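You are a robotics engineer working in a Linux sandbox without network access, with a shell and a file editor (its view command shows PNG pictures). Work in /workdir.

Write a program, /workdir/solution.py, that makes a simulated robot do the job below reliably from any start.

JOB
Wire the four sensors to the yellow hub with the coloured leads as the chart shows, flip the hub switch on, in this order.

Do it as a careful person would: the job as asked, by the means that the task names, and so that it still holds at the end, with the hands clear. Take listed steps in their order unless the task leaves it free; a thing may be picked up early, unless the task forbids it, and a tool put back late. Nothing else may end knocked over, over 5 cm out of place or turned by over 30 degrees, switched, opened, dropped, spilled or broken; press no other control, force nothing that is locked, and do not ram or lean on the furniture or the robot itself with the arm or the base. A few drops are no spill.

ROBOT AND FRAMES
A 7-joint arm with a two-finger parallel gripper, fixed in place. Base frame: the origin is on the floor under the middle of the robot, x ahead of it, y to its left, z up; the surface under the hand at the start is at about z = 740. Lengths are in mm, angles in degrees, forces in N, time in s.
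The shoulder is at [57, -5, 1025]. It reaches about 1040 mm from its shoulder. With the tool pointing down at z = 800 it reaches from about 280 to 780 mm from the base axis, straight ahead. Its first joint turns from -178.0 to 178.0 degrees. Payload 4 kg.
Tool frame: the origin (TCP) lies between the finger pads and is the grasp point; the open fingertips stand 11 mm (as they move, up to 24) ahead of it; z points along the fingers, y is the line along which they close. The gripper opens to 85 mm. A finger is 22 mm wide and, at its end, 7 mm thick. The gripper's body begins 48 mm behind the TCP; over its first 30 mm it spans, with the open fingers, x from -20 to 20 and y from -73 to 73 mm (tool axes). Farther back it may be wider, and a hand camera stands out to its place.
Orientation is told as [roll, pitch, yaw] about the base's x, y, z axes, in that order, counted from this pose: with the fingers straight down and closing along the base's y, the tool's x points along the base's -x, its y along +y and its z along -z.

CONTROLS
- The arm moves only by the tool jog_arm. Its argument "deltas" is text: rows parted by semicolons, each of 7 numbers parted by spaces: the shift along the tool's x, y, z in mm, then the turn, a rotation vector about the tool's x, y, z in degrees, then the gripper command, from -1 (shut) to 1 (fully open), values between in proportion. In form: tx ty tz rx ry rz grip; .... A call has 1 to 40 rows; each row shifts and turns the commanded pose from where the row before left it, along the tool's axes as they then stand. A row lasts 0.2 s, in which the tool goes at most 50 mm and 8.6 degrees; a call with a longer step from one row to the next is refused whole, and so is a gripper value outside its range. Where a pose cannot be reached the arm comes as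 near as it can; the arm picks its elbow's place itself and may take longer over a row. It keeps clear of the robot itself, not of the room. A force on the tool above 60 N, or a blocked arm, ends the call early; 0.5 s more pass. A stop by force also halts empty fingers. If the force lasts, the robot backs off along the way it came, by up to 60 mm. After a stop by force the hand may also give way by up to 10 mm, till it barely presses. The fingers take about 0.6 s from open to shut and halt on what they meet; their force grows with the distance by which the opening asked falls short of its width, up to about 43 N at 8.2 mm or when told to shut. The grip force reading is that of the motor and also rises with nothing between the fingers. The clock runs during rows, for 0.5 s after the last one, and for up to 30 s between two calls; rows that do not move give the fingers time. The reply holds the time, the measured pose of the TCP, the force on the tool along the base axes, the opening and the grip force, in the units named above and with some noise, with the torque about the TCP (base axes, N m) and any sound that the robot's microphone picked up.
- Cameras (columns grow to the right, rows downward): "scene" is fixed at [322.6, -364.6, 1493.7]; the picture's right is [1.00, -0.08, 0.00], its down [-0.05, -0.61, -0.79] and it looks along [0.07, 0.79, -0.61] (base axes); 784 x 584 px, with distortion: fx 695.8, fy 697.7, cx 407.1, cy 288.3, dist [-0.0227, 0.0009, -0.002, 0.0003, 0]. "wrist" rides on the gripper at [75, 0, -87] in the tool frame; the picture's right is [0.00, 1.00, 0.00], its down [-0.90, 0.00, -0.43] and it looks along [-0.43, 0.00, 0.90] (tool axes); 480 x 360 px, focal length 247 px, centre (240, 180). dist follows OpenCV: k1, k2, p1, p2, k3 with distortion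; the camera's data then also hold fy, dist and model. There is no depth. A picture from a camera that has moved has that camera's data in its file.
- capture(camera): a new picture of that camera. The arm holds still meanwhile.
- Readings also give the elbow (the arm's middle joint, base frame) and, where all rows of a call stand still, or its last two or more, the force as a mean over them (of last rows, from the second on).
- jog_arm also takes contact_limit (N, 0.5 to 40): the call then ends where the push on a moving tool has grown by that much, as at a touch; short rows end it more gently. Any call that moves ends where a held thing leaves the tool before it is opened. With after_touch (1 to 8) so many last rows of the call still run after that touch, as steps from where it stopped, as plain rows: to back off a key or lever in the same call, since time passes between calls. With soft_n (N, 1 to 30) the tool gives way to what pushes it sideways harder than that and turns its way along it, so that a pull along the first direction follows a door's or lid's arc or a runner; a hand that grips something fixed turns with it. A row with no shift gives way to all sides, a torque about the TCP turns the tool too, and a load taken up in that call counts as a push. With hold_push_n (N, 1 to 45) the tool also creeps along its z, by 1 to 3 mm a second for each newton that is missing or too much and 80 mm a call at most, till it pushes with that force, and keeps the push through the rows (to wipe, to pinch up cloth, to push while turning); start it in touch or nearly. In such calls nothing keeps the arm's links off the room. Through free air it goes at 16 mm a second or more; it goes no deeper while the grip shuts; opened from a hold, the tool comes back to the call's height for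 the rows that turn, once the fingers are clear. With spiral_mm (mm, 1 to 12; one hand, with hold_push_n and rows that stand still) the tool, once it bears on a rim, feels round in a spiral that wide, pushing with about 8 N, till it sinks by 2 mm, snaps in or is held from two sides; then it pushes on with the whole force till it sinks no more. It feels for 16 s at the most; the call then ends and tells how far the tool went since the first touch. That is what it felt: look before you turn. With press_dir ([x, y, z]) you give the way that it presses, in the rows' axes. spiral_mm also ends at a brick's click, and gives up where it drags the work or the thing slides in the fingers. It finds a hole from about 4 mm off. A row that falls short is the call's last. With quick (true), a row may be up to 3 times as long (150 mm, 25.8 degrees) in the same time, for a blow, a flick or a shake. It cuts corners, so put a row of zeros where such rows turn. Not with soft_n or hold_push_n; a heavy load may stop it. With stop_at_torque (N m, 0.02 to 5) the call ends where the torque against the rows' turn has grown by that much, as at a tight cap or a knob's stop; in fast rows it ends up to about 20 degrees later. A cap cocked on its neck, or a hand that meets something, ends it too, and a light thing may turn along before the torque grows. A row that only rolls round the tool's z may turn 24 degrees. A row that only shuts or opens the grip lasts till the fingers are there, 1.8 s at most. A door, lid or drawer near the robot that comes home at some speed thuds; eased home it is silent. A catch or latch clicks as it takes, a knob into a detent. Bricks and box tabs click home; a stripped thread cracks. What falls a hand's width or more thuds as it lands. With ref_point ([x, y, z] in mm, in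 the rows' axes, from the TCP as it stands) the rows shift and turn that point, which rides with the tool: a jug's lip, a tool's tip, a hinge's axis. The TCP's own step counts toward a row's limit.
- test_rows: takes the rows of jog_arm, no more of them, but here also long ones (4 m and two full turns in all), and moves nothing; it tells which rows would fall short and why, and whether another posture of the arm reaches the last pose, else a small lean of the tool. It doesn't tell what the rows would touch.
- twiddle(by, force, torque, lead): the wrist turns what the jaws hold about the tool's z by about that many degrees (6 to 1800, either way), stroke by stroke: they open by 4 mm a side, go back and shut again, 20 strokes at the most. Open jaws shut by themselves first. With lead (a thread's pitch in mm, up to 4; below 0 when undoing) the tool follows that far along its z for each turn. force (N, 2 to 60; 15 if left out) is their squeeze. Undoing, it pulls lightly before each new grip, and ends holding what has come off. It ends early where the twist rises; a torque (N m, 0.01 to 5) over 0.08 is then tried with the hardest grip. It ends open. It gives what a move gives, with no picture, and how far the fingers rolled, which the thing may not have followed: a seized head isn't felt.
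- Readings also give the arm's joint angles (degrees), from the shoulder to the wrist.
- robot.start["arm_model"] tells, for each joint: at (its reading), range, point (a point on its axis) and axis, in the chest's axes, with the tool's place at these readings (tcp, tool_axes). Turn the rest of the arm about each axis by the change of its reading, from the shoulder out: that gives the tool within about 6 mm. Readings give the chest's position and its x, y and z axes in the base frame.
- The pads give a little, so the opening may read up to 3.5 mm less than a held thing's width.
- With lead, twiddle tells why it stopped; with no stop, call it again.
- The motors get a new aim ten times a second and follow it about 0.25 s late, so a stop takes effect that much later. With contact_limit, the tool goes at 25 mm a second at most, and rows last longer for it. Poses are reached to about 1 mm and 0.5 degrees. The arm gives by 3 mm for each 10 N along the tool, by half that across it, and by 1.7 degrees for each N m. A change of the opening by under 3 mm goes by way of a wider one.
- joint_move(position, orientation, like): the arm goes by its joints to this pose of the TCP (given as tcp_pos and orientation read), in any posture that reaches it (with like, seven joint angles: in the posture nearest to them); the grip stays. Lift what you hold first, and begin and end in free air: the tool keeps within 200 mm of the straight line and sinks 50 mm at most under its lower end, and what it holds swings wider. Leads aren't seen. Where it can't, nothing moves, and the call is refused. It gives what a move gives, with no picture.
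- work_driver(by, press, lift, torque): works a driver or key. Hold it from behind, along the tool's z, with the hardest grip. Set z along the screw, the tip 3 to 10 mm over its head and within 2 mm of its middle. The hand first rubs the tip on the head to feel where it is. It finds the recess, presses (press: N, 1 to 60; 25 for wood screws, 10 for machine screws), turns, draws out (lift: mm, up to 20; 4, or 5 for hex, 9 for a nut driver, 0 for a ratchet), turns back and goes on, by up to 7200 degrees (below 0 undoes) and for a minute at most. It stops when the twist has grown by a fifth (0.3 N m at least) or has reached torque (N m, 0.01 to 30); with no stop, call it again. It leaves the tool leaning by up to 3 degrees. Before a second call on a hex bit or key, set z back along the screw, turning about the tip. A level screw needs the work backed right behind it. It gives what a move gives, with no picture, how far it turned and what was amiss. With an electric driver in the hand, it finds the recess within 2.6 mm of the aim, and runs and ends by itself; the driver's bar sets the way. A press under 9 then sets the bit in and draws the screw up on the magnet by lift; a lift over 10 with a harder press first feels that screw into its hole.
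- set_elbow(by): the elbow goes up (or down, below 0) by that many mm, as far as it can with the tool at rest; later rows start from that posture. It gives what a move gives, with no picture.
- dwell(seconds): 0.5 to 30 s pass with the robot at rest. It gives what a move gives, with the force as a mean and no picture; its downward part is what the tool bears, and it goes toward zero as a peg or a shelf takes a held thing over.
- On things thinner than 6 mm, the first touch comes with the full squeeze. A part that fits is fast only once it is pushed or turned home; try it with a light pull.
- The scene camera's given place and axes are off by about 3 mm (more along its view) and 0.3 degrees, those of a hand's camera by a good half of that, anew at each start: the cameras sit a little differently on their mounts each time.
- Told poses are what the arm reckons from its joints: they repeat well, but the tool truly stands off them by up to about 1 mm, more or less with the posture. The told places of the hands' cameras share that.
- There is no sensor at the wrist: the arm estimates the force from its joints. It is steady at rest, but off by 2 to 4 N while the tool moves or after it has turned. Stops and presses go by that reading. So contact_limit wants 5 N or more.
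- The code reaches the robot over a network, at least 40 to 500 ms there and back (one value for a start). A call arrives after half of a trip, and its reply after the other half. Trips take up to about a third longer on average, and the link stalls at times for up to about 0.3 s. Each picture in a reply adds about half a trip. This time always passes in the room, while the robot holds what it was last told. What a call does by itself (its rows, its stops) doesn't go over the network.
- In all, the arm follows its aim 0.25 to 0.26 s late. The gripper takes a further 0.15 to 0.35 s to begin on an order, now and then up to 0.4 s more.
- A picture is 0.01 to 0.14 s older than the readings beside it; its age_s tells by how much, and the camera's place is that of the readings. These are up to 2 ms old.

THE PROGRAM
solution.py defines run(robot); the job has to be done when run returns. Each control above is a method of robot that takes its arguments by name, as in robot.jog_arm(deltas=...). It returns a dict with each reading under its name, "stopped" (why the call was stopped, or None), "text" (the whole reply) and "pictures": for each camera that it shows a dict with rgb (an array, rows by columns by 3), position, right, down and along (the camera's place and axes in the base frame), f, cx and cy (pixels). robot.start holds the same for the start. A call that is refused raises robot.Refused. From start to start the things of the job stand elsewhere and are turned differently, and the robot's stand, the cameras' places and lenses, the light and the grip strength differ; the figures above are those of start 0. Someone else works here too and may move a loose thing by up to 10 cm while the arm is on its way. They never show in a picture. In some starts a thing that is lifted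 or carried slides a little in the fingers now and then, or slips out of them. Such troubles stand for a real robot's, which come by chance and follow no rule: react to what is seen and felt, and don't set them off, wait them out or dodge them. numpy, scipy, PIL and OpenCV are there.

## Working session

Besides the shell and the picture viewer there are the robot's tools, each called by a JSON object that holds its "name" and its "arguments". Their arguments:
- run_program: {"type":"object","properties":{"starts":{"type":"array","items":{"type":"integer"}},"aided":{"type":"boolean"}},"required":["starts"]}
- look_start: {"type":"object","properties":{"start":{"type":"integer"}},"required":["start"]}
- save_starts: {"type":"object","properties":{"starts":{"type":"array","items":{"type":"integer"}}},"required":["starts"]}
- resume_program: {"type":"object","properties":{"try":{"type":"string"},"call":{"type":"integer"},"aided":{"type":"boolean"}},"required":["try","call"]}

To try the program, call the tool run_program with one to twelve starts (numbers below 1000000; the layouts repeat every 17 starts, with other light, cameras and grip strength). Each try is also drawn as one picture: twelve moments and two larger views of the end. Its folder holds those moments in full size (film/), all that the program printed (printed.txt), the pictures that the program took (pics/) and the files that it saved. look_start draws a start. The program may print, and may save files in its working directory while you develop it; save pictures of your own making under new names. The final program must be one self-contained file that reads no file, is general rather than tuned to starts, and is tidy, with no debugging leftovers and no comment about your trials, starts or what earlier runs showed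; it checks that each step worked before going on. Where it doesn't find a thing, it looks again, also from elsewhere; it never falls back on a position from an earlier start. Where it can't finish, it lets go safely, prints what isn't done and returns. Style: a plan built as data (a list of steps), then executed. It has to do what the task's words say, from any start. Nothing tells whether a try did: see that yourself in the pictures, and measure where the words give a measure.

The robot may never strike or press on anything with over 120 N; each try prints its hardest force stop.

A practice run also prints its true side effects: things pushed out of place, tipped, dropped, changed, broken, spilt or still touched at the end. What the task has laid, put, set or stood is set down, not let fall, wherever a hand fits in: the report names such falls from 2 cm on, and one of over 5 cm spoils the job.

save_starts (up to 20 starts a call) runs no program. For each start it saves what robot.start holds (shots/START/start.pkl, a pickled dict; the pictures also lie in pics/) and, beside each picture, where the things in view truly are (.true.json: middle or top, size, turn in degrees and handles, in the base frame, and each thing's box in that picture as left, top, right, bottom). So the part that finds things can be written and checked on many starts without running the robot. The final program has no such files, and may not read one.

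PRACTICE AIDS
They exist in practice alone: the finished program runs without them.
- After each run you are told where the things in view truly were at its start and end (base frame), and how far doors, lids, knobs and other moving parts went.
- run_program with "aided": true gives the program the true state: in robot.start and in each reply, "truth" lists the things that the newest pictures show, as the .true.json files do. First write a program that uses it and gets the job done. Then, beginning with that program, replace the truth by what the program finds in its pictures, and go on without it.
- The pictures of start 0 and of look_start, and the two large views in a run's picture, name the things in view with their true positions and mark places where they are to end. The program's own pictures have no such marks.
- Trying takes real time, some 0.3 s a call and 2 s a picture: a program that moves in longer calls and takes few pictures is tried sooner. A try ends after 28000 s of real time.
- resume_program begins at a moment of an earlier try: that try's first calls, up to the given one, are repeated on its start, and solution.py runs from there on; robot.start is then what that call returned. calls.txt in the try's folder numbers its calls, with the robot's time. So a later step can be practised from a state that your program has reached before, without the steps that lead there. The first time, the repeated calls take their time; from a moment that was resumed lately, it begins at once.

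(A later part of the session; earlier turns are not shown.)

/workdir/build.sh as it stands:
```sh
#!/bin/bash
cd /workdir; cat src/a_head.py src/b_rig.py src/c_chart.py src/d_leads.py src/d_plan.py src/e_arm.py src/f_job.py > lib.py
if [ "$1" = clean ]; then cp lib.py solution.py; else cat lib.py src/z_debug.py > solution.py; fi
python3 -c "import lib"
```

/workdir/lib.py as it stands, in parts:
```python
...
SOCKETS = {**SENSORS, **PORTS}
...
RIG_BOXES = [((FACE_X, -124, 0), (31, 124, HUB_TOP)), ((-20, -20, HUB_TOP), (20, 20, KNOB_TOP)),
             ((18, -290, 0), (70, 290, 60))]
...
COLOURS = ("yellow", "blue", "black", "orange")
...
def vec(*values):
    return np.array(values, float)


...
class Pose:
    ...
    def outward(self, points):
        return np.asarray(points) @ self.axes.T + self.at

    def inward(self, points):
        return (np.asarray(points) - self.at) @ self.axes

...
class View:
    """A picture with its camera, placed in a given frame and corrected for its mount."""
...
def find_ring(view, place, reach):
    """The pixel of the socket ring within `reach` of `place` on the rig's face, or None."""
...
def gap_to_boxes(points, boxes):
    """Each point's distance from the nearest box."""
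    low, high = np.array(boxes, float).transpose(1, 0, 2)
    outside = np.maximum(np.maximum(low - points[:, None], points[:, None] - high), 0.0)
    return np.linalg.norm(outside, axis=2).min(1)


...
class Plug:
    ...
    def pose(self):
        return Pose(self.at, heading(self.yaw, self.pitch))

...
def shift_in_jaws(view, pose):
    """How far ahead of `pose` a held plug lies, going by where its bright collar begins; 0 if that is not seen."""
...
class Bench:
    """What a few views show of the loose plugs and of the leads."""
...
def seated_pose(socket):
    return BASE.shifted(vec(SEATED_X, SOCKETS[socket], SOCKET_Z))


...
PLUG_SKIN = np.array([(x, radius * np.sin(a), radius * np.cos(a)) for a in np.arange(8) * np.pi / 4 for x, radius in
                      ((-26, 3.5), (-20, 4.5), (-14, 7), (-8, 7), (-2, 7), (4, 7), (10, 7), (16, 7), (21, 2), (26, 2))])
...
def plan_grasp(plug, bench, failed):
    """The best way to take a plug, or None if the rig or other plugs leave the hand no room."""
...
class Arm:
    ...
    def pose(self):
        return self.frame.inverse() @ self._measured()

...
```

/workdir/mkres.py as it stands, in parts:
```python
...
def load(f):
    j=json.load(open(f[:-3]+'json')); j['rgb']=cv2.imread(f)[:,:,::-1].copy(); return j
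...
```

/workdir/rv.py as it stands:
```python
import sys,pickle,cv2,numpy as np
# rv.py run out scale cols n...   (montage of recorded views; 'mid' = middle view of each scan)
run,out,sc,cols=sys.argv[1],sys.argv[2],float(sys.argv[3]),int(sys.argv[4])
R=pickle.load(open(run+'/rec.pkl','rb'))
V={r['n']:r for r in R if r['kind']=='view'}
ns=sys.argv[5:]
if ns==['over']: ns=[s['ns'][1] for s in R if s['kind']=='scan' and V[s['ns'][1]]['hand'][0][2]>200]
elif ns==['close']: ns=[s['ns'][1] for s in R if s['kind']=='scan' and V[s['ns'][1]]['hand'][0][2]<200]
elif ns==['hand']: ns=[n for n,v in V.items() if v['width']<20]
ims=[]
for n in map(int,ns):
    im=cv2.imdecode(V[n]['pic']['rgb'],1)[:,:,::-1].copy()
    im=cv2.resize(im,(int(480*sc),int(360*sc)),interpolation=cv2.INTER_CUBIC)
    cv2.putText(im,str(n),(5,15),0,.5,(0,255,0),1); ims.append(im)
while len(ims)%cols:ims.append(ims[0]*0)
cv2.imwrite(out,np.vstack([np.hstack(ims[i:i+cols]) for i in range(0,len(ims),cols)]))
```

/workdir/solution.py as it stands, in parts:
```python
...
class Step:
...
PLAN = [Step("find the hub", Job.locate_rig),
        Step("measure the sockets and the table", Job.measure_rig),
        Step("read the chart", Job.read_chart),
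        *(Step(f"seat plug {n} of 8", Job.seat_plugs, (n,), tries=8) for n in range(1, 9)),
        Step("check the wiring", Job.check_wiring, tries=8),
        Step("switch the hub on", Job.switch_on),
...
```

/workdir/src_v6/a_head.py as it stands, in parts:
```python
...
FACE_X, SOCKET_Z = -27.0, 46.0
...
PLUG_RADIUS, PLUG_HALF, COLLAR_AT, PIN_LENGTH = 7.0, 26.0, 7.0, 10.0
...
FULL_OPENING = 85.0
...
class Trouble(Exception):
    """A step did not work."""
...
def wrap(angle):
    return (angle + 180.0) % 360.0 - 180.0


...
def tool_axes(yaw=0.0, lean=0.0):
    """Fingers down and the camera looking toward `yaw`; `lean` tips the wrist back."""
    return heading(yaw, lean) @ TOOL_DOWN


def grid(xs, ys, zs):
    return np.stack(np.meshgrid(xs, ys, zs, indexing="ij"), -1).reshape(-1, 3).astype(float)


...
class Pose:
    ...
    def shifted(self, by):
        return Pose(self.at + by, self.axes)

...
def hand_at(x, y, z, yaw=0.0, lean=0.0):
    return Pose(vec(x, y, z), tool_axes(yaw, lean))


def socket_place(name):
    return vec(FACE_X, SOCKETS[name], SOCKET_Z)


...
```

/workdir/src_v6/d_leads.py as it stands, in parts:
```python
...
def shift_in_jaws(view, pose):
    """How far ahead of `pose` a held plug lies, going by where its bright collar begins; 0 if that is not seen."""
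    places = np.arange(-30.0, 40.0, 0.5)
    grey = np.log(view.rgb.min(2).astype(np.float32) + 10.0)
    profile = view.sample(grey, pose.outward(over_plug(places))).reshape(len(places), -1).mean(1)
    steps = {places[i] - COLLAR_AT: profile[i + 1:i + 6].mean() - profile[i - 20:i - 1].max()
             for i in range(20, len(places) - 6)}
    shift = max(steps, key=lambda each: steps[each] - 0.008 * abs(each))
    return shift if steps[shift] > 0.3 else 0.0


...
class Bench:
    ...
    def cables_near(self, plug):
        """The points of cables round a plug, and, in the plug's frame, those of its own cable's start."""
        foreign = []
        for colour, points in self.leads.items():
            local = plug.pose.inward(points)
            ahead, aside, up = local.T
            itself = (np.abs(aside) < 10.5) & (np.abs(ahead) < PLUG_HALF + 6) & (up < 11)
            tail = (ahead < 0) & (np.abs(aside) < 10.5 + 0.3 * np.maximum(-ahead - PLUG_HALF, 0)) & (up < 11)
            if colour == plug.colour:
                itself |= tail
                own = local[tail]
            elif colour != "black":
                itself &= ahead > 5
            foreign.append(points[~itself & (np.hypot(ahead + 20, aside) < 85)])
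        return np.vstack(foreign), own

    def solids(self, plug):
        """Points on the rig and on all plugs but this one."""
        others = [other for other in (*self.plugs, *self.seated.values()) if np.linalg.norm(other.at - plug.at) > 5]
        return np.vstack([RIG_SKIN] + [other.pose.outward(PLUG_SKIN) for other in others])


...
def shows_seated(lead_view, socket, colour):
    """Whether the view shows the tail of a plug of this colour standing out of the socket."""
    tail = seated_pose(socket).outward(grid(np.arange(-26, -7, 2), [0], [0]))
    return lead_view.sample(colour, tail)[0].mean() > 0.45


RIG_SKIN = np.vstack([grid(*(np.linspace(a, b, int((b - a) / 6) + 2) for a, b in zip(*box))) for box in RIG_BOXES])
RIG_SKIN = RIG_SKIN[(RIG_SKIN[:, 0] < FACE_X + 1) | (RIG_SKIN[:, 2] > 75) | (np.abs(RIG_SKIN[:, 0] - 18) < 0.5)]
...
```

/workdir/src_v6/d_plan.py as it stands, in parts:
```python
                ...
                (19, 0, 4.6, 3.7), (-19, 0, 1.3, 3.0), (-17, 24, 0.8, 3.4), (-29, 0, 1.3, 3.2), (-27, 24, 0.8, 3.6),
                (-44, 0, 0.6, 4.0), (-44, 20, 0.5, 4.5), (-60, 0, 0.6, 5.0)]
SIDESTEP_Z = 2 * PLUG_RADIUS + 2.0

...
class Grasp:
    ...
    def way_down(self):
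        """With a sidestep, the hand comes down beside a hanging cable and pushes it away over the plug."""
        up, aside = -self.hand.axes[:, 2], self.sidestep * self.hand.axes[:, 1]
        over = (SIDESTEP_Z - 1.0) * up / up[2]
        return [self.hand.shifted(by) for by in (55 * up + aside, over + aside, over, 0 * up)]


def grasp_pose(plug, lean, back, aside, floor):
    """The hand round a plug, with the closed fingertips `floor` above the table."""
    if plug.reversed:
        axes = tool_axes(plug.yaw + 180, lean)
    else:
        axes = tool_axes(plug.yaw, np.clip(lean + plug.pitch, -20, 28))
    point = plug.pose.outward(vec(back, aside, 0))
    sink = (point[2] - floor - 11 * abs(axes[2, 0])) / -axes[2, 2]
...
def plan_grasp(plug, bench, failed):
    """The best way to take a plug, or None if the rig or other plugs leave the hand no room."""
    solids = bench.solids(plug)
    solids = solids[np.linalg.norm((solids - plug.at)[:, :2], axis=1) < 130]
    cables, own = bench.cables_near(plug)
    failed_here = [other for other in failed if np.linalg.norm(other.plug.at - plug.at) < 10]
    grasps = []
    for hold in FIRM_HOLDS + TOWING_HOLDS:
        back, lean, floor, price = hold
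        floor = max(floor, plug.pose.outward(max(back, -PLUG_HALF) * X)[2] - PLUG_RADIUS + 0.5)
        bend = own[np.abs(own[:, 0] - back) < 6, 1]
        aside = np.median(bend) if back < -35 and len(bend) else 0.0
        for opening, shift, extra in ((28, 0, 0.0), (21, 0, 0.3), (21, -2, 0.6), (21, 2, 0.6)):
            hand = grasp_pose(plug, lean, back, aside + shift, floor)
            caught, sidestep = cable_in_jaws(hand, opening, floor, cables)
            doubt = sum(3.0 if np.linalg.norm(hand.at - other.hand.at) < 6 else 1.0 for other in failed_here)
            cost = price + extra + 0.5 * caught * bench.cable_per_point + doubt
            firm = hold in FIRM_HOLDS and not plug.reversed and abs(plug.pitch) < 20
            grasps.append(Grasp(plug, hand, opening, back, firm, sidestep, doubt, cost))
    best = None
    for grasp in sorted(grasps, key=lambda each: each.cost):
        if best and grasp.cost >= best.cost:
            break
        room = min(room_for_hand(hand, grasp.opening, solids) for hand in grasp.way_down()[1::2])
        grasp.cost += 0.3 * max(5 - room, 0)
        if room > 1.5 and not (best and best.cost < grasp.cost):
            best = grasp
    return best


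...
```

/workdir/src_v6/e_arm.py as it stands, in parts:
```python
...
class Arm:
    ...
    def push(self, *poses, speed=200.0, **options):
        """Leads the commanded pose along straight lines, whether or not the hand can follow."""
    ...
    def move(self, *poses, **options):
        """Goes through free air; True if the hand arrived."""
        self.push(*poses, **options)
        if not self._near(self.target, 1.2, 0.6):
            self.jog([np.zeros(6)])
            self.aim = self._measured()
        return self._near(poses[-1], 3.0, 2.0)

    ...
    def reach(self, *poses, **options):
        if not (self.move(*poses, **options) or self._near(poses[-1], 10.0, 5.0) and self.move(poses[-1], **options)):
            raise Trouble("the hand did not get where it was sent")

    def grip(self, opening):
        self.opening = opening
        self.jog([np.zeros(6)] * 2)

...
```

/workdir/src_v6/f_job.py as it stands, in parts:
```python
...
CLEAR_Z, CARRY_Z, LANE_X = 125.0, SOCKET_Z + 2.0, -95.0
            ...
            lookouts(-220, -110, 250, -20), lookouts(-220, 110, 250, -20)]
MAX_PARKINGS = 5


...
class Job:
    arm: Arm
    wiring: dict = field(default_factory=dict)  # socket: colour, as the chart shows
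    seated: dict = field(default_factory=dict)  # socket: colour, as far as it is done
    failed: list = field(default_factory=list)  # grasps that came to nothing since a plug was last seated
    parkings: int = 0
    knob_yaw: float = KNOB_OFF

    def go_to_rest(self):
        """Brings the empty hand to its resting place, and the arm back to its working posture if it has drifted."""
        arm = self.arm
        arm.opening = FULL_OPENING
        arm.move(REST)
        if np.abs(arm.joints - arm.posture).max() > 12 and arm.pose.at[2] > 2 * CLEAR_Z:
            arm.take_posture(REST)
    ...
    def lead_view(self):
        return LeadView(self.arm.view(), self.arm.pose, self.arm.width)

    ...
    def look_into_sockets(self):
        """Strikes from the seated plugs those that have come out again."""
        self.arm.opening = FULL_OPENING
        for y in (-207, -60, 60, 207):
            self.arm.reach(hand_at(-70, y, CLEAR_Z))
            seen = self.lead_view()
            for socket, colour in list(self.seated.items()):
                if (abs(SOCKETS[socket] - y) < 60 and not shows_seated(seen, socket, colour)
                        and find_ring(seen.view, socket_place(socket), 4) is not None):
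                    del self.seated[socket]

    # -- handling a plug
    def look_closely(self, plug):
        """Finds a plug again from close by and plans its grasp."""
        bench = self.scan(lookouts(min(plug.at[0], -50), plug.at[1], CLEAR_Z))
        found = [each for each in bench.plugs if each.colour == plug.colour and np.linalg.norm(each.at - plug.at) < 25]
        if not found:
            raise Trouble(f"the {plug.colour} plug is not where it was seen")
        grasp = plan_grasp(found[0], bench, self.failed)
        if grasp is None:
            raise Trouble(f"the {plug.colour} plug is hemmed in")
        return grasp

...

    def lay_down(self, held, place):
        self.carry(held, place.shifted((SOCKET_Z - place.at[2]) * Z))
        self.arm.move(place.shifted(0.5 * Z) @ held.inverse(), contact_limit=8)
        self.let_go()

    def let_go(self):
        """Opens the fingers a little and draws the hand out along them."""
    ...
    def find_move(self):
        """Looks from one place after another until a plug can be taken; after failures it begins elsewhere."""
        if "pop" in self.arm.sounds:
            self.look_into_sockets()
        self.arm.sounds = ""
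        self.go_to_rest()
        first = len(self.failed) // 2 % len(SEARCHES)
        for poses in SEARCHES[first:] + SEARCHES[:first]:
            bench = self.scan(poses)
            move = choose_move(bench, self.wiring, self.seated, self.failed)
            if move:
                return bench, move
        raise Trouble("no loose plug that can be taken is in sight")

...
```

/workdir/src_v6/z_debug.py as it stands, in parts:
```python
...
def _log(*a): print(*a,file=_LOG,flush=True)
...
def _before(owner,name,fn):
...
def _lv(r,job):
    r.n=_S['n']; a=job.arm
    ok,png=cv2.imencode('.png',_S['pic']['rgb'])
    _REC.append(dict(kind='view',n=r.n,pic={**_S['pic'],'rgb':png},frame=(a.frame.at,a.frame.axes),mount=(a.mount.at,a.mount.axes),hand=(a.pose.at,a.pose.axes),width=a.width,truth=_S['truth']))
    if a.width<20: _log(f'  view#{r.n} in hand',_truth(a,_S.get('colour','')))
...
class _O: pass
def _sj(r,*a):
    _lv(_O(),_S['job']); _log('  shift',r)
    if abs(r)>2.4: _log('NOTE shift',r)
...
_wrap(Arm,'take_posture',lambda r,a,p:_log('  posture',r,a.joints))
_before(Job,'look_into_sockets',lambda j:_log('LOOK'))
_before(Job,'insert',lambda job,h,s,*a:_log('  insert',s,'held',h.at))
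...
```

View /workdir/v/a.png

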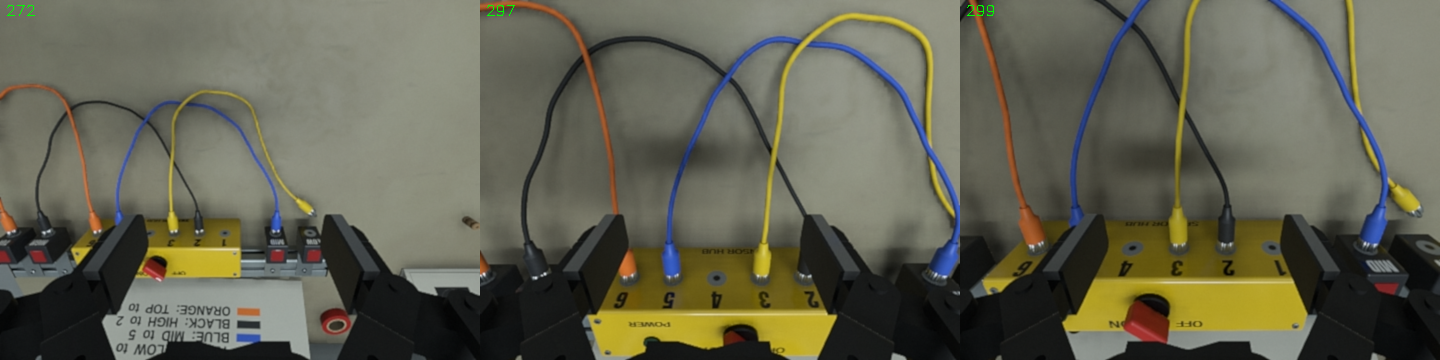

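```bash
cd /workdir && cat > t14.py <<'E'
from lib import *
import sys,multiprocessing as mp
W={'LOW':'yellow','3':'yellow','MID':'blue','5':'blue','HIGH':'black','2':'black','TOP':'orange','6':'orange'}
def bench(plug,open_):
    b=Bench.__new__(Bench); b.plugs=[plug]
    b.seated={s:Plug(c,seated_pose(s).at,0.) for s,c in W.items() if s!=open_}
    b.leads={c:np.zeros((0,3)) for c in COLOURS}; b.cable_per_point=.1
    return b
def f(a):
    x,y,yaw=a
    p=Plug('yellow',vec(x,y,7),yaw)
    pts=p.pose.outward(np.vstack([PLUG_SKIN,[[-40,0,0]]]))
    if gap_to_boxes(pts,RIG_BOXES).min()<=0: return ' '
    g=plan_grasp(p,bench(p,'none'),[])
    return '#' if g is None else '.' if g.firm else 'c' if g.back<-35 else 't'
if __name__=='__main__':
  ys=list(range(0,300,12))
  with mp.Pool() as P:
    for x in (-10,-25,-40,-55,-70,-85):
        print(f'{x:4d}','|'.join(''.join(P.map(f,[(x,y,yaw) for y in ys])) for yaw in (-60,-30,0,30,60,90)))
E
time python3 t14.py
```

```text
 -10              ######cttt..|            #########cc..|           ####t####c###t|            #############|             ############|              ##########t
 -25              ######ctt...|            ######c#cct..|           cc##t###ct#cc.|           #ccc##########|            #############|              ########t..
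 -40              ####ccct....|            #c####ctctt..|           tccc.cccc.ccc.|           tcttctc###c###|          ##############t|######################t..
 -55 ###cccttt########cttt....|cccct.t....ccctccctttt...|ttttttttt...ttt.tttt.ttt.|ct.tcccccc....t.tcccctccc|###cc############c#####tt|###########t..t#cc###tt..
 -70 ##ccttt...##c####ctt.....|ttttt......tttt.ttt......|.........................|...ttttttt......tttt.ttt.|##ttcc######ttt.tcc####ct|###########t..t#cc###tt..
 -85 tcttt.......ttt.cttt.....|.........................|.........................|.......................t.|...ttcctt.......tttctttt.|###########t...#cc###tt..
real	0m54.592s
user	1m17.509s
sys	0m17.334s
```

```bash
cd /workdir && sed -n '/HANDLE#244/,$p' runs/025_start262144/log.txt | sed -E 's/ q\[[^]]*\]//; s/ Mz[^ ]*//; s/\[.contact_limit.\]/CL/' | cut -c1-185 | head -48; grep -E "HANDLE|park" runs/025_start262144/log.txt | head -9;  python3 rv.py runs/025_start262144 v/a.png 0.8 5 close
```

```text
HANDLE#244 bla[-54.1 -65.5   7. ] y-0 p0 q0.72 -> HIGH
scan#246 bla[-52.7 -66.1   7. ] y-1 p0 q0.68 | ora[ -85.  -202.8    7. ] y-24 p0 q0.86
  take bla[-52.7 -66.1   7. ] y-1 p0 q0.68 open 28 back -17 side -30 cost 3.8 [-78.7 -65.7  27.4] lean 24 T[-43.8  59.9  44.9] y1 t90 T[-54.4 -65.3   6.9] y1 t90
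    jog#251 t409.3 [-102.1  -96.1   77.5] r[ -0.2 -23.8  -0.9] F[-0.8  0.4 -1.9] w28.5 []  
    jog#253 t413.8 [-82.  -67.3  28.2] r[ -0.1 -23.8  -0.8] F[-5.7 -1.1  2.9] w28.1 CL  
    jog#254 t414.6 [-81.9 -67.3  28.1] r[ -0.2 -23.8  -0.8] F[-5.5 -1.   2.6] w28.1 []  
!! TROUBLE in handle_plug the fingers met something beside the black plug
scan#260 bla[-53.5 -66.1   7. ] y-2 p0 q0.65 | ora[ -85.1 -203.2    7. ] y-25 p0 q0.78
HANDLE#265 bla[-53.5 -66.1   7. ] y-2 p0 q0.65 -> HIGH
scan#267 bla[-51.9 -65.4   7. ] y-1 p0 q0.65 | ora[ -84.8 -202.8    7. ] y-24 p0 q0.86
  take bla[-51.9 -65.4   7. ] y-1 p0 q0.65 open 28 back -9 side -39 cost 3.8 [-65.2 -65.1  27. ] lean 12 T[-43.8  59.9  44.9] y1 t90 T[-54.4 -65.3   6.9] y-0 t90
    jog#272 t435.9 [ -77.7 -103.7   80.6] r[  0.4 -11.9  -1.1] F[0.2 2.5 1.5] w28.1 []  
    jog#273 t440.1 [-69.5 -78.4  40.9] r[ -0.2 -11.8  -1.8] F[-1.9 -5.6 -0.2] w27.4 CL  stopped in row 3: the force on the tool changed by as much as was asked; the commanded pose now l
!! TROUBLE in handle_plug the fingers met something beside the black plug
scan#278 bla[-93.5 -57.3   7.4] y6 p-1 q0.54
HANDLE#282 bla[-93.5 -57.3   7.4] y6 p-1 q0.54 -> HIGH
scan#284 bla[-52.8 -66.3   7. ] y-2 p0 q0.76 | ora[ -85.  -203.2    7. ] y-25 p0 q0.86
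!! TROUBLE in handle_plug the black plug is not where it was seen
scan#291 bla[-95.8 -56.8   7. ] y7 p0 q0.53
HANDLE#296 bla[-95.8 -56.8   7. ] y7 p0 q0.53 -> HIGH
scan#298 bla[-53.1 -66.    7. ] y-2 p0 q0.77 | ora[ -84.9 -202.9    7. ] y-25 p0 q0.86
!! TROUBLE in handle_plug the black plug is not where it was seen
scan#305 bla[-53.3 -65.1   7. ] y-2 p0 q0.65 | ora[ -84.8 -203.2    7. ] y-24 p0 q0.85
HANDLE#309 bla[-53.3 -65.1   7. ] y-2 p0 q0.65 -> HIGH
scan#311 bla[-52.5 -65.8   7. ] y-2 p0 q0.76 | ora[ -84.9 -203.     7. ] y-25 p0 q0.86
  take bla[-52.5 -65.8   7. ] y-2 p0 q0.76 open 28 back -27 side -12 cost 5.8 [-88.6 -64.4  27.4] lean 24 T[-43.8  59.9  44.9] y1 t90 T[-53.7 -64.6   6.9] y-1 t90
    jog#317 t492.2 [-110.8  -75.9   77.1] r[  0.  -23.8  -1.8] F[-1.2  0.6  1.2] w27.7 []  
    jog#318 t495.7 [-88.  -63.8  27.6] r[ -0.  -23.8  -1.7] F[ 0.7 -1.6 -0.3] w27.7 CL  
    jog#319 t497.2 [-88.3 -64.2  28.1] r[  0.1 -23.9  -2.2] F[ 2.3 -0.4  1.6] w4.9 []  
  park at [-100. -140.    7.] -2
    jog#320 t500.4 [-141.8  -64.    32.2] r[ -0.  -23.8  -2.2] F[-0.8 -1.1 -1.2] w4.6 CL  
  fly120 lean 0
    jog#321 t511.7 [-134.9 -138.3   67.3] r[ -0.  -23.8  -2.2] F[ 0.5 -0.4 -0.7] w3.0 CL  
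    jog#322 t514.0 [-134.7 -138.7   29.2] r[  0.  -23.9  -2.2] F[-0.7  0.8  2.7] w3.0 CL  
    jog#323 t515.5 [-135.2 -138.5   28.7] r[  0.  -23.9  -2.2] F[0.6 0.7 1.1] w24.7 []  
scan#327 bla[-100.5 -145.3    7. ] y-28 p0 q0.87 | ora[ -85.2 -202.9    7. ] y-25 p0 q0.86
HANDLE#332 ora[ -85.2 -202.9    7. ] y-25 p0 q0.86 -> 6
scan#334 bla[ -99.9 -145.9    7. ] y-27 p0 q0.76 | ora[ -84.9 -202.4    7. ] y-25 p0 q0.92
  take ora[ -84.9 -202.4    7. ] y-25 p0 q0.92 open 28 back -4 side 0 cost 0.2 [ -88.6 -200.7   25.5] lean -0 T[ -85.5 -202.5    6.9] y-25 t90 T[ -43.1 -235.    44.9] y-0 t89
    jog#339 t535.0 [ -88.  -200.7   80.6] r[ -0.1   0.1 -25. ] F[-3.   2.5  2. ] w28.1 []  
    jog#341 t538.5 [ -88.2 -201.1   25.1] r[ -0.    0.2 -24.9] F[ 0.9 -0.9 -1.8] w28.1 CL  
    jog#342 t539.9 [ -88.2 -201.1   25.3] r[ -0.    0.2 -24.9] F[ 0.9 -0.8 -1.8] w14.1 []  
  view#343 in hand T[ -85.5 -202.5    6.9] y-25 t90 T[ -43.1 -235.    44.9] y-0 t90
  shift -0.5
    jog#344 t541.5 [ -88.1 -200.6   29.2] r[ -0.    0.2 -24.9] F[-0.1  0.4 -0.2] w14.1 CL  
  fly48 lean 0
  fly120 lean 22
    jog#345 t549.5 [-71.6 -99.3  64.3] r[-0.   0.2 -0.2] F[2.7 0.4 1.3] w14.1 CL  
HANDLE#50 yel[-55.8 218.7   7. ] y11 p0 q0.70 -> 3
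HANDLE#81 bla[-165.3  -29.5    7. ] y22 p0 q0.79 -> 2
HANDLE#109 blu[-110.   131.9    7. ] y6 p0 q0.71 -> MID
HANDLE#136 blu[-115.    94.7    7. ] y10 p0 q0.72 -> 5
HANDLE#163 yel[-86.6 267.5   7. ] y54 p0 q0.78 -> LOW
HANDLE#192 ora[-158.2 -175.3    7. ] y-53 p0 q0.82 -> TOP
HANDLE#220 ora[ -70.5 -161.4    7. ] y-63 p0 q0.75 -> None
  park at [-100. -200.    7.] -32
HANDLE#244 bla[-54.1 -65.5   7. ] y-0 p0 q0.72 -> HIGH
```

View /workdir/v/a.png

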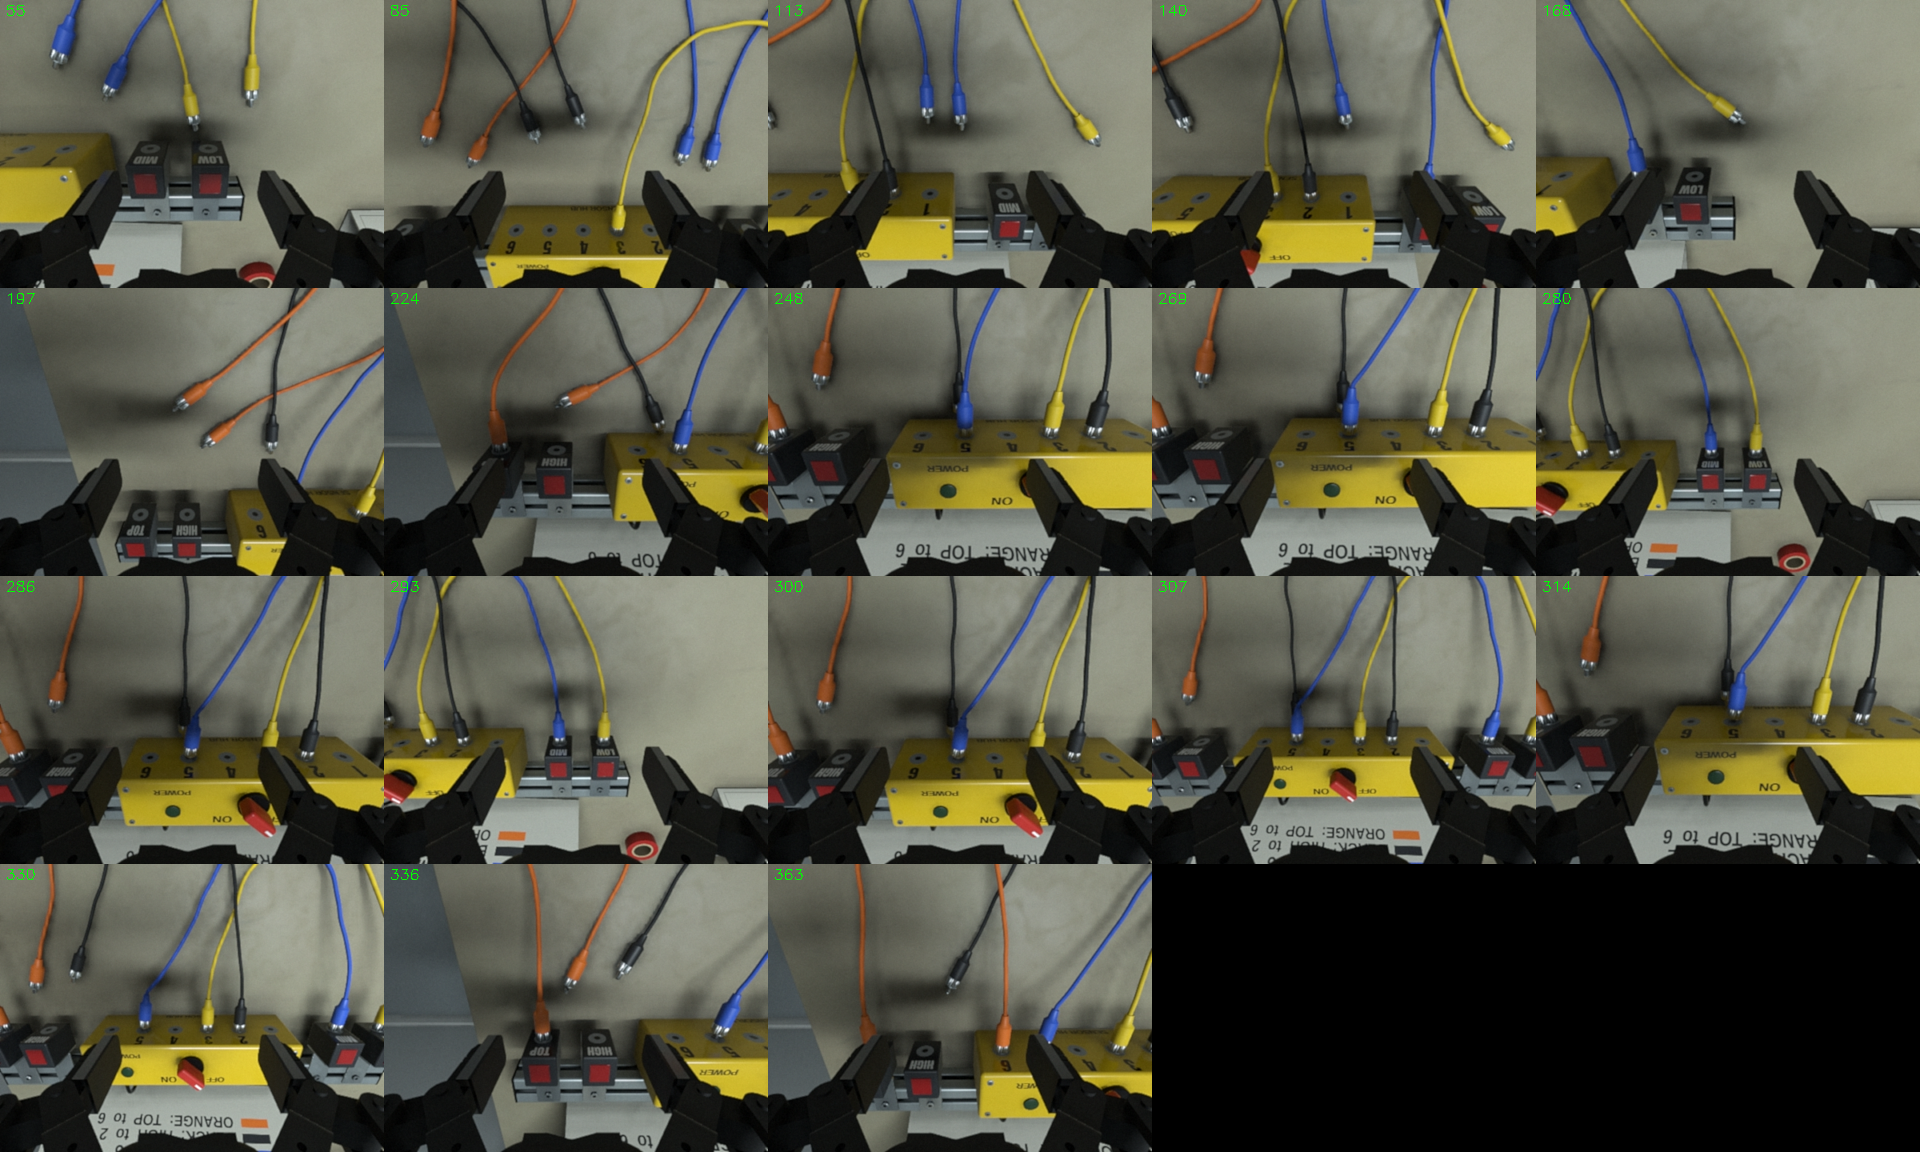

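```bash
cd /workdir && grep -c pop runs/025_start262144/log.txt; cat rec.py; cat > t15.py <<'E'
from lib import *
import glob,pickle,sys
np.set_printoptions(suppress=True,precision=1,linewidth=200)
for run in sorted(glob.glob('runs/'+sys.argv[1])):
    R=pickle.load(open(run+'/rec.pkl','rb')); out=[]
    for r in R:
        if r['kind']!='view' or r['width']<80: continue
        h=r['hand'][0]
        ys=[y for y in(-207,-60,60,207) if np.linalg.norm(h-vec(-70,y,125))<1.5]
        if not ys or any(s['kind']=='scan' and r['n'] in s['ns'] for s in R): continue
        fr=Pose(*r['frame']); v=View({**r['pic'],'rgb':cv2.imdecode(r['pic']['rgb'],1)},fr,Pose(*r['mount']))
        for s in('TOP','HIGH','6','5','3','2','MID','LOW'):
            if abs(SOCKETS[s]-ys[0])<60:
                T=[fr.inward(t['centre'])-seated_pose(s).at for t in r['truth'] or [] if 'plug' in t['name']]
                t=min(T,key=np.linalg.norm) if T else vec(99,0,0)
                out.append(f'{s}:{shift_in_jaws(v,seated_pose(s)):.1f}/{t[0]:.1f}')
    print(run[9:],' '.join(out))
E
python3 t15.py '025*'
```

```text
0
import pickle,cv2,numpy as np
from lib import *
np.set_printoptions(suppress=True,linewidth=200,precision=1)
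COL={'yellow':(0,220,255),'blue':(255,80,0),'black':(0,0,0),'orange':(0,110,255)}
class Rec:
    def __init__(s,run):
        s.R=pickle.load(open(run+'/rec.pkl','rb')); s.V={r['n']:r for r in s.R if r['kind']=='view'}
        s.S={r['ns'][0]:r for r in s.R if r['kind']=='scan'}
    def lv(s,n):
        r=s.V[n]; pic={**r['pic'],'rgb':cv2.imdecode(r['pic']['rgb'],1)}
        return LeadView(View(pic,Pose(*r['frame']),Pose(*r['mount'])),Pose(*r['hand']),r['width'])
    def bench(s,n): return Bench([s.lv(k) for k in s.S[n]['ns']],s.S[n]['seated'])
    def truth(s,n):
        r=s.V[n]; f=Pose(*r['frame']); h=np.degrees(np.arctan2(f.axes[1,0],f.axes[0,0]))
        return [(t['name'].split()[0],f.inward(t['centre']),wrap(t['yaw']+90-h),t.get('tilt')) for t in r['truth'] or [] if t['name'].endswith(' plug')]
def paint(lv):
    im=sum(lv.likeness[c][...,None]*(COL[c] if c!='black' else (255,255,255)) for c in COL)
    return np.clip(im*lv.clear[...,None]+(1-lv.clear[...,None])*(lv.view.rgb[:,:,::-1]*.7+(0,50,0)),0,255).astype(np.uint8)
start262144 TOP:-1.5/-0.1 HIGH:-1.0/-0.8 6:-1.5/-0.8 5:-7.5/-5.8 3:-2.0/-0.8 2:-1.5/-0.8
start577001 TOP:-1.5/0.1 HIGH:-1.5/-0.6 6:-2.0/-0.6 5:-1.5/-0.5 3:-2.0/-0.5 2:-2.0/-0.5 MID:-1.5/-0.4 LOW:-2.0/-0.3
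start61 TOP:-1.0/0.7 HIGH:-1.0/0.7 6:-1.0/0.7 5:-1.0/0.8 3:-1.5/0.8 2:-1.0/0.8 MID:-1.0/0.9 LOW:-1.5/0.9
start65 TOP:-1.0/-0.8 HIGH:-0.5/-0.8 6:-1.0/-0.9 5:-0.5/-0.9 3:-1.0/-0.2 2:-1.0/-0.2 MID:-0.5/-1.0 LOW:-2.0/-0.3
start68 TOP:-1.5/0.0 HIGH:-1.5/0.7 6:-1.5/0.7 5:-1.0/0.7 3:-1.5/-0.1 2:-1.0/0.6 MID:-0.5/0.6 LOW:-1.5/0.6
start69 
start70 TOP:-1.5/-0.9 HIGH:-1.0/-0.9 6:-1.0/-0.2 5:-1.5/-0.2 3:-1.5/-0.1 2:-1.5/-0.1 MID:-0.5/-0.1 LOW:-1.5/-0.1
start71 TOP:-1.5/-0.0 HIGH:-1.0/0.0 6:-1.0/-0.7 5:-0.5/0.1 3:-1.0/-0.6 2:-1.0/-0.6 MID:-0.5/-0.5 LOW:-2.0/0.2
start72 TOP:-1.5/0.6 HIGH:-1.0/-0.1 6:-1.0/-0.1 5:-1.0/-0.1 3:-1.0/-0.0 2:-0.5/-0.0 MID:-0.5/0.7 LOW:-1.5/-0.0
start73 TOP:-1.0/-0.7 HIGH:-1.0/-0.6 6:-1.5/-0.5 5:-1.5/-0.4 3:-1.5/-0.3 2:-1.0/-0.2 MID:-1.0/-0.1 LOW:-1.5/0.0
start731055 TOP:-1.5/0.4 HIGH:-1.0/-0.4 6:-1.5/-0.6 5:-1.5/-0.7 3:-1.5/-0.8 2:-1.5/-0.9 MID:-1.5/-0.4 LOW:-2.0/-0.5
start74 TOP:-2.0/-0.4 HIGH:-1.5/0.4 6:-2.0/0.5 5:-1.5/0.5 3:-2.0/0.6 2:-1.5/0.7 MID:-2.0/0.1 LOW:-1.5/0.2
```

```bash
cd /workdir && cat > ed.py <<'E'
def sub(path, old, new):
    s=open(path).read(); assert s.count(old)==1,(path,old,s.count(old)); open(path,'w').write(s.replace(old,new))
H='src/a_head.py'; L='src/d_leads.py'; P='src/d_plan.py'; A='src/e_arm.py'; F='src/f_job.py'; D='src/z_debug.py'
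E
python3 - <<'E'
from ed import *
sub(P,'''                (-44, 0, 0.6, 4.0), (-44, 20, 0.5, 4.5), (-60, 0, 0.6, 5.0)]
''','''                (-44, 0, 0.6, 4.0), (-44, 20, 0.5, 4.5), (-60, 0, 0.6, 5.0), (-60, 20, 0.5, 6.0), (-85, 0, 0.6, 8.0)]
# Ways to straddle it: opening, sideways shift, turn of the hand against the plug, price.
STRADDLES = [(28, 0, 0, 0.0), (21, 0, 0, 0.3), (21, -2, 0, 0.6), (21, 2, 0, 0.6),
             (31, 0, 20, 3.0), (41, 0, 35, 3.8), (52, 0, 50, 5.0)]
''')
sub(P,'''        return [self.hand.shifted(by) for by in (55 * up + aside, over + aside, over, 0 * up)]


def grasp_pose(plug, lean, back, aside, floor):
    """The hand round a plug, with the closed fingertips `floor` above the table."""
    if plug.reversed:
        axes = tool_axes(plug.yaw + 180, lean)
    else:
        axes = tool_axes(plug.yaw, np.clip(lean + plug.pitch, -20, 28))
''','''        return [self.hand.shifted(by) for by in (55 * up + aside, *np.linspace(over + aside, over, 4), 0 * up)]


def grasp_pose(plug, lean, back, floor, aside=0.0, skew=0.0):
    """The hand round a plug, turned by `skew` toward the rig, with the closed fingertips `floor` above the table."""
    yaw = wrap(plug.yaw + 180 * plug.reversed)
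    axes = tool_axes(yaw - np.sign(yaw) * skew, lean if plug.reversed else np.clip(lean + plug.pitch, -20, 28))
''')
sub(P,'''        aside = np.median(bend) if back < -35 and len(bend) else 0.0
        for opening, shift, extra in ((28, 0, 0.0), (21, 0, 0.3), (21, -2, 0.6), (21, 2, 0.6)):
            hand = grasp_pose(plug, lean, back, aside + shift, floor)
''','''        if back < -35 and not len(bend):
            continue
        aside = np.median(bend) if back < -35 else 0.0
        for opening, shift, skew, extra in STRADDLES:
            hand = grasp_pose(plug, lean, back, floor, aside + shift, skew)
''')
sub(P,'''not plug.reversed and abs(plug.pitch) < 20''','''not (plug.reversed or skew) and abs(plug.pitch) < 20''')
sub(P,'''grasp.way_down()[1::2])''','''grasp.way_down()[1:])''')
sub(L,'''        """Points on the rig and on all plugs but this one."""
        others = [other for other in (*self.plugs, *self.seated.values()) if np.linalg.norm(other.at - plug.at) > 5]
        return np.vstack([RIG_SKIN] + [other.pose.outward(PLUG_SKIN) for other in others])
''','''        """Points on the rig, on all plugs but this one and on the stiff starts of the seated plugs' cables."""
        others = [other for other in (*self.plugs, *self.seated.values()) if np.linalg.norm(other.at - plug.at) > 5]
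        return np.vstack([RIG_SKIN] + [other.pose.outward(PLUG_SKIN) for other in others]
                         + [other.pose.outward(grid((-32, -38), (-2, 2), [0])) for other in self.seated.values()])
''')
sub(L,"np.hypot(ahead + 20, aside) < 85","np.hypot(ahead + 30, aside) < 95")
sub(F,'''        """Strikes from the seated plugs those that have come out again."""
        self.arm.opening = FULL_OPENING
        for y in (-207, -60, 60, 207):
            self.arm.reach(hand_at(-70, y, CLEAR_Z))
            seen = self.lead_view()
            for socket, colour in list(self.seated.items()):
                if (abs(SOCKETS[socket] - y) < 60 and not shows_seated(seen, socket, colour)
                        and find_ring(seen.view, socket_place(socket), 4) is not None):
                    del self.seated[socket]
''','''        """Strikes from the seated plugs those that have come out; gives how far each of the others stands out."""
        self.arm.opening = FULL_OPENING
        gaps = {}
        for y in (-207, -60, 60, 207):
            self.arm.reach(hand_at(-70, y, CLEAR_Z))
            seen = self.lead_view()
            for socket in [each for each in self.seated if abs(SOCKETS[each] - y) < 60]:
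                ring = find_ring(seen.view, socket_place(socket), 4)
                if ring is None or shows_seated(seen, socket, self.seated[socket]):
                    gaps[socket] = -collar_shift(seen.view, seated_pose(socket))
                else:
                    del self.seated[socket]
        return gaps
''')
sub(F,'''        found = [each for each in bench.plugs if each.colour == plug.colour and np.linalg.norm(each.at - plug.at) < 25]
''','''        near = 60 if plug.colour in self.seated.values() else 25
        found = [one for one in bench.plugs if one.colour == plug.colour and np.linalg.norm(one.at - plug.at) < near]
''')
sub(F,'''    def lay_down(self''','''    def press_home(self, socket, gap):
        """Grips a plug that stands `gap` out of its socket and pushes it in to its stop."""
        arm = self.arm
        plug = Plug(self.seated[socket], seated_pose(socket).at - min(gap, 8) * X, 0.0)
        hand = grasp_pose(plug, 0, -4, SOCKET_Z - PLUG_RADIUS)
        arm.opening = 28.0
        arm.reach(hand.shifted((CLEAR_Z - hand.at[2]) * Z))
        if arm.move(hand, contact_limit=8):
            arm.grip(0.0)
            arm.push(hand.shifted(15 * X), speed=5, contact_limit=18)
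            arm.push(arm.pose)
        self.let_go()
        self.pressed.append(socket)

    def lay_down(self''')
sub(F,'''        self.look_into_sockets()
        if self.seated != self.wiring:
            raise Trouble("there is no plug in " + ", ".join(self.wiring.keys() - self.seated.keys()))
''','''        gaps = self.look_into_sockets()
        if self.seated != self.wiring:
            raise Trouble("there is no plug in " + ", ".join(self.wiring.keys() - self.seated.keys()))
        for socket, gap in gaps.items():
            if gap > 3.2 and self.pressed.count(socket) < 2 and len(self.pressed) < MAX_PRESSINGS:
                self.press_home(socket, gap)
                raise Trouble(f"the plug in {socket} stood out by {gap:.0f} mm and was pushed in again")
''')
sub(F,"MAX_PARKINGS = 5\n","MAX_PARKINGS, MAX_PRESSINGS = 5, 4\n")
sub(F,"    parkings: int = 0\n","    pressed: list = field(default_factory=list)  # sockets whose plugs were pushed in again\n    parkings: int = 0\n")
E
sed -i 's/shift_in_jaws/collar_shift/g' src/*.py t15.py
python3 - <<'E'
from ed import *
sub(L,'How far ahead of `pose` a held plug lies','How far ahead of `pose` a plug lies')
sub(D,"    _lv(_O(),_S['job']); _log('  shift',r)","    _S['job'].arm.width<20 and _lv(_O(),_S['job']); _log('  shift',r)")
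sub(D,"_before(Job,'look_into_sockets',lambda j:_log('LOOK'))","_before(Job,'look_into_sockets',lambda j:(_S.update(job=j),_log('LOOK')))")
E
./build.sh; sed -i "s/b.cable_per_point=.1/b.cable_per_point=.1; b.leads['yellow']=plug.pose.outward(grid(np.arange(-100,-26,3),[0],[-5]))/" t14.py; time python3 t14.py
```

```text
 -10              ####cccttt..|            cc##ccccccc..|           c##ct###ccc##t|            ccccccc###ccc|             #######c####|              ##########t
 -25              #cccccctt...|            ctc#cccccct..|           cccctcccctccc.|           tcccccccc#tccc|            ###c#ccccc##c|              ########t..
 -40              #cccccctt...|            cctccccccct..|           tccc.cccc.ccc.|           tctcttcccttccc|          ####ctttccccttt|######################t..
 -55 ccccccttttccttccccctt....|cccctttt...ccctcccttttt..|cttcctcct...tcc.ccct.cct.|ctttcccccc...ttttcccttccc|##tccccccc#tttttccccctttt|###########t..t#cctc#tt..
 -70 ccccttt...tccttccctt.....|tcctt.t....cctttcct......|ttttttttt...ttt.ttt..ttt.|.t.ttcctcc....t.ttcc.tcc.|ttttccccctttttt.tccccttct|##tttccc###t..ttcctcctt..
 -85 ccctt.......ctttcctt.....|ttttt.......ttt.ttt......|.........................|...tttttt.......ttt..ttt.|...ttccct.......ttcctttt.|tttttccccttt...tccccctt..
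real	3m5.202s
user	4m41.975s
sys	1m4.995s
```

```bash
cd /workdir && cat mkres.py; sed -n '266,272p' runs/025_start69/calls.txt | cut -c1-100; cat > res2.py <<'E'
# res2.py run(with rec.pkl) 'open sockets' [extra file]
import sys,subprocess,pickle
subprocess.run('./build.sh',check=True)
r=[r for r in pickle.load(open(sys.argv[1]+'/rec.pkl','rb')) if r['kind']=='view'][-1]
code=f'''
def _restore(job):
    a=job.arm; a.frame=Pose(np.array({r['frame'][0].tolist()}),np.array({r['frame'][1].tolist()})); a.mount=Pose(np.array({r['mount'][0].tolist()}),np.array({r['mount'][1].tolist()}))
    job.wiring={{'LOW':'yellow','3':'yellow','MID':'blue','5':'blue','HIGH':'black','2':'black','TOP':'orange','6':'orange'}}
    job.seated={{s:c for s,c in job.wiring.items() if s not in {sys.argv[2].split()}}}
PLAN[:3]=[Step('restore',_restore)]
'''
if len(sys.argv)>3: code+=open(sys.argv[3]).read()
open('solution.py','a').write(code)
E
python3 res2.py runs/025_start69 LOW
```

```text
# mkres.py run picnumber -> call number of that capture, and calibration
import sys,glob,json,re,cv2,numpy as np
from lib import *
def load(f):
    j=json.load(open(f[:-3]+'json')); j['rgb']=cv2.imread(f)[:,:,::-1].copy(); return j
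def info(run,pic):
    fs=[f for f in sorted(glob.glob(run+'/pics/*.png')) if '/000_' not in f]
    caps=[int(l.split()[0]) for l in open(run+'/calls.txt') if 'capture' in l]
    assert len(fs)==len(caps),(len(fs),len(caps))
    m={int(f.split('/')[-1][:3]):c for f,c in zip(fs,caps)}
    P=[load(f) for f in fs[1:10]]
    fr=find_rig(View(P[0])); fr,mo=calibrate(P[1:],fr,5.0); fr.at[2]=740; fr,mo=calibrate(P[1:],fr,0.02)
    return m[pic],fr,mo
if __name__=='__main__':
    print(info(sys.argv[1],int(sys.argv[2])))
266 471.5 s jog_arm
267 473.2 s jog_arm
268 474.1 s jog_arm
269 476.6 s jog_arm
270 477.6 s jog_arm
271 479.4 s jog_arm
272 479.6 s capture
```

{"name": "resume_program", "arguments": {"try": "025_start69", "call": 271, "aided": true}}

```text
start 69: the program ran to its end; ended at 624 s after 89 calls; force stops 0; side effects: none; picture: runs/026_start69/film.png
truly, at the start (base frame, mm): yellow lead middle [131.0, 556.0, 743.0]; yellow plug middle [238.0, 632.0, 747.0], turned -66.0 degrees; yellow plug middle [260.0, 582.0, 747.0], turned -66.0 degrees; black lead middle [302.0, 220.0, 743.0]; black plug middle [353.0, 324.0, 747.0], turned -45.0 degrees; black plug middle [424.0, 302.0, 747.0], turned -50.0 degrees; orange lead middle [493.0, 93.0, 743.0]; orange plug middle [510.0, 222.0, 747.0], turned -19.0 degrees; orange plug middle [561.0, 205.0, 747.0], turned -19.0 degrees; blue lead middle [266.0, 351.0, 743.0]; blue plug middle [328.0, 460.0, 747.0], turned -38.0 degrees; blue plug middle [372.0, 434.0, 747.0], turned -44.0 degrees; hub switch middle [454.0, 454.0, 831.0], turned to 0.0 degrees (shut 0.0, open 90.0)
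truly, at the end (base frame, mm): yellow lead middle [249.0, 430.0, 761.0]; yellow plug middle [257.0, 589.0, 785.0], turned -45.0 degrees; yellow plug middle [409.0, 438.0, 785.0], turned -45.0 degrees; black lead middle [389.0, 296.0, 760.0]; black plug middle [381.0, 466.0, 785.0], turned -45.0 degrees; black plug middle [550.0, 296.0, 785.0], turned -46.0 degrees; orange lead middle [453.0, 217.0, 762.0]; orange plug middle [494.0, 353.0, 785.0], turned -45.0 degrees; orange plug middle [589.0, 257.0, 785.0], turned -45.0 degrees; blue lead middle [313.0, 375.0, 760.0]; blue plug middle [296.0, 550.0, 785.0], turned -43.0 degrees; blue plug middle [466.0, 381.0, 785.0], turned -45.0 degrees; hub switch middle [454.0, 454.0, 831.0], turned to 90.0 degrees (shut 0.0, open 90.0); wiring chart middle [578.0, 622.0, 873.0], turned -48.0 degrees
truly, parts that move: hub switch turns from 0 (shut) to 90 (open) degrees: 0 at the start, 0 to 90 on the way, 90 at the end
seat plug 8 of 8: the yellow plug is no longer seen under the hand
Done: the sensors are wired as the chart shows and the hub is switched on.
```

```bash
cd /workdir && cat > lg.sh <<'E'
sed -E 's/ q\[[^]]*\]//; s/ Mz[^ ]*//; s/\[.contact_limit.\]/CL/; s/  +/ /g; s/stopped in row.*/STOP/' | cut -c1-175
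E
chmod +x lg.sh; cat runs/026_start69/log.txt | ./lg.sh | head -24; grep -B2 LOOK runs/025_start262144/log.txt | cut -c1-60; python3 res2.py runs/025_start262144 ''; ls runs/026_start69/pics | head -40 | tr '\n' ' '
```

```text
POSTURE from [ 11.5 26.6 -59.8 87.2 -157. -79.6 -28. ]
 posture True [ 10.1 28.1 -63.4 87.1 -154.8 -80.4 -30.1]
scan#5 yel[-48.8 237. 7. ] y48 p0 q0.71
HANDLE#9 yel[-48.8 237. 7. ] y48 p0 q0.71 -> LOW
scan#12 yel[-49.6 236.3 7. ] y49 p0 q0.91
 take yel[-49.6 236.3 7. ] y49 p0 q0.91 open 21 back -85 side 18 cost 9.5 [-115.6 181.2 24.8] lean -0 T[-49.6 236.5 7. ] y48 t90 T[-42.3 20.1 45. ] y0 t90
 jog#17 t501.4 [-129. 192.8 79.7] r[ 0.1 0. 48.6] F[0.4 0.3 1.8] w21.1 [] 
!! TROUBLE in handle_plug the yellow plug is no longer seen under the hand
scan#23 yel[-48.8 236.7 7. ] y49 p0 q0.71
HANDLE#27 yel[-48.8 236.7 7. ] y49 p0 q0.71 -> LOW
scan#29 yel[-49.5 236. 7. ] y48 p0 q0.91
 take yel[-49.5 236. 7. ] y48 p0 q0.91 open 41 back -60 side 21 cost 11.2 [-98.6 191.4 27. ] lean 20 T[-49.6 236.5 7. ] y48 t90 T[-42.3 20.1 45. ] y0 t90
 jog#34 t523.2 [-121.9 207.2 78.9] r[ -0.1 -20. 12.9] F[-0. 1.1 -0.1] w41.6 [] 
 jog#35 t527.2 [-98.9 190.6 27.2] r[ -0.1 -20. 12.9] F[-0.4 -0.6 1.1] w41.6 CL 
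 jog#36 t529.0 [-98.2 191.2 27.6] r[ -0.1 -20. 12.9] F[-0.5 -1.1 1.8] w2.9 [] 
 park at [-100. 240. 7.] 28
 jog#37 t531.0 [-120.3 190.6 31.5] r[ -0.1 -20. 12.8] F[ 2.2 1.3 -0.7] w2.9 CL 
 fly120 lean 3
 jog#38 t540.7 [-151.1 213. 66.6] r[ -0.1 -19.9 27.9] F[-0.2 -2.3 0. ] w2.9 CL 
 jog#39 t543.2 [-150.4 212.8 28. ] r[ -0.1 -19.9 27.9] F[-1.2 0.4 0.7] w2.9 CL 
 jog#40 t544.7 [-150.4 212.8 28.1] r[ -0.1 -19.9 27.9] F[-0.8 0.9 0.1] w25.0 [] 
scan#44 yel[-94. 252.3 7. ] y48 p0 q0.78
HANDLE#48 yel[-94. 252.3 7. ] y48 p0 q0.78 -> LOW
scan#50 yel[-94.2 251.8 7. ] y47 p0 q0.92
  inserted True [ 0.2 -0.  -1.1]
    jog#377 t598.4 [ -45.9 -179.1   64.5] r[-0.   0.2  0.3] 
LOOK
319_wrist.json 319_wrist.png 321_wrist.json 321_wrist.png 323_wrist.json 323_wrist.png 326_wrist.json 326_wrist.png 328_wrist.json 328_wrist.png 330_wrist.json 330_wrist.png 332_wrist.json 332_wrist.png 338_wrist.json 338_wrist.png 340_wrist.json 340_wrist.png 342_wrist.json 342_wrist.png 344_wrist.json 344_wrist.png 346_wrist.json 346_wrist.png 348_wrist.json 348_wrist.png 360_wrist.json 360_wrist.png 362_wrist.json 362_wrist.png 364_wrist.json 364_wrist.png 367_wrist.json 367_wrist.png 369_wrist.json 369_wrist.png 371_wrist.json 371_wrist.png 374_wrist.json 374_wrist.png 
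```

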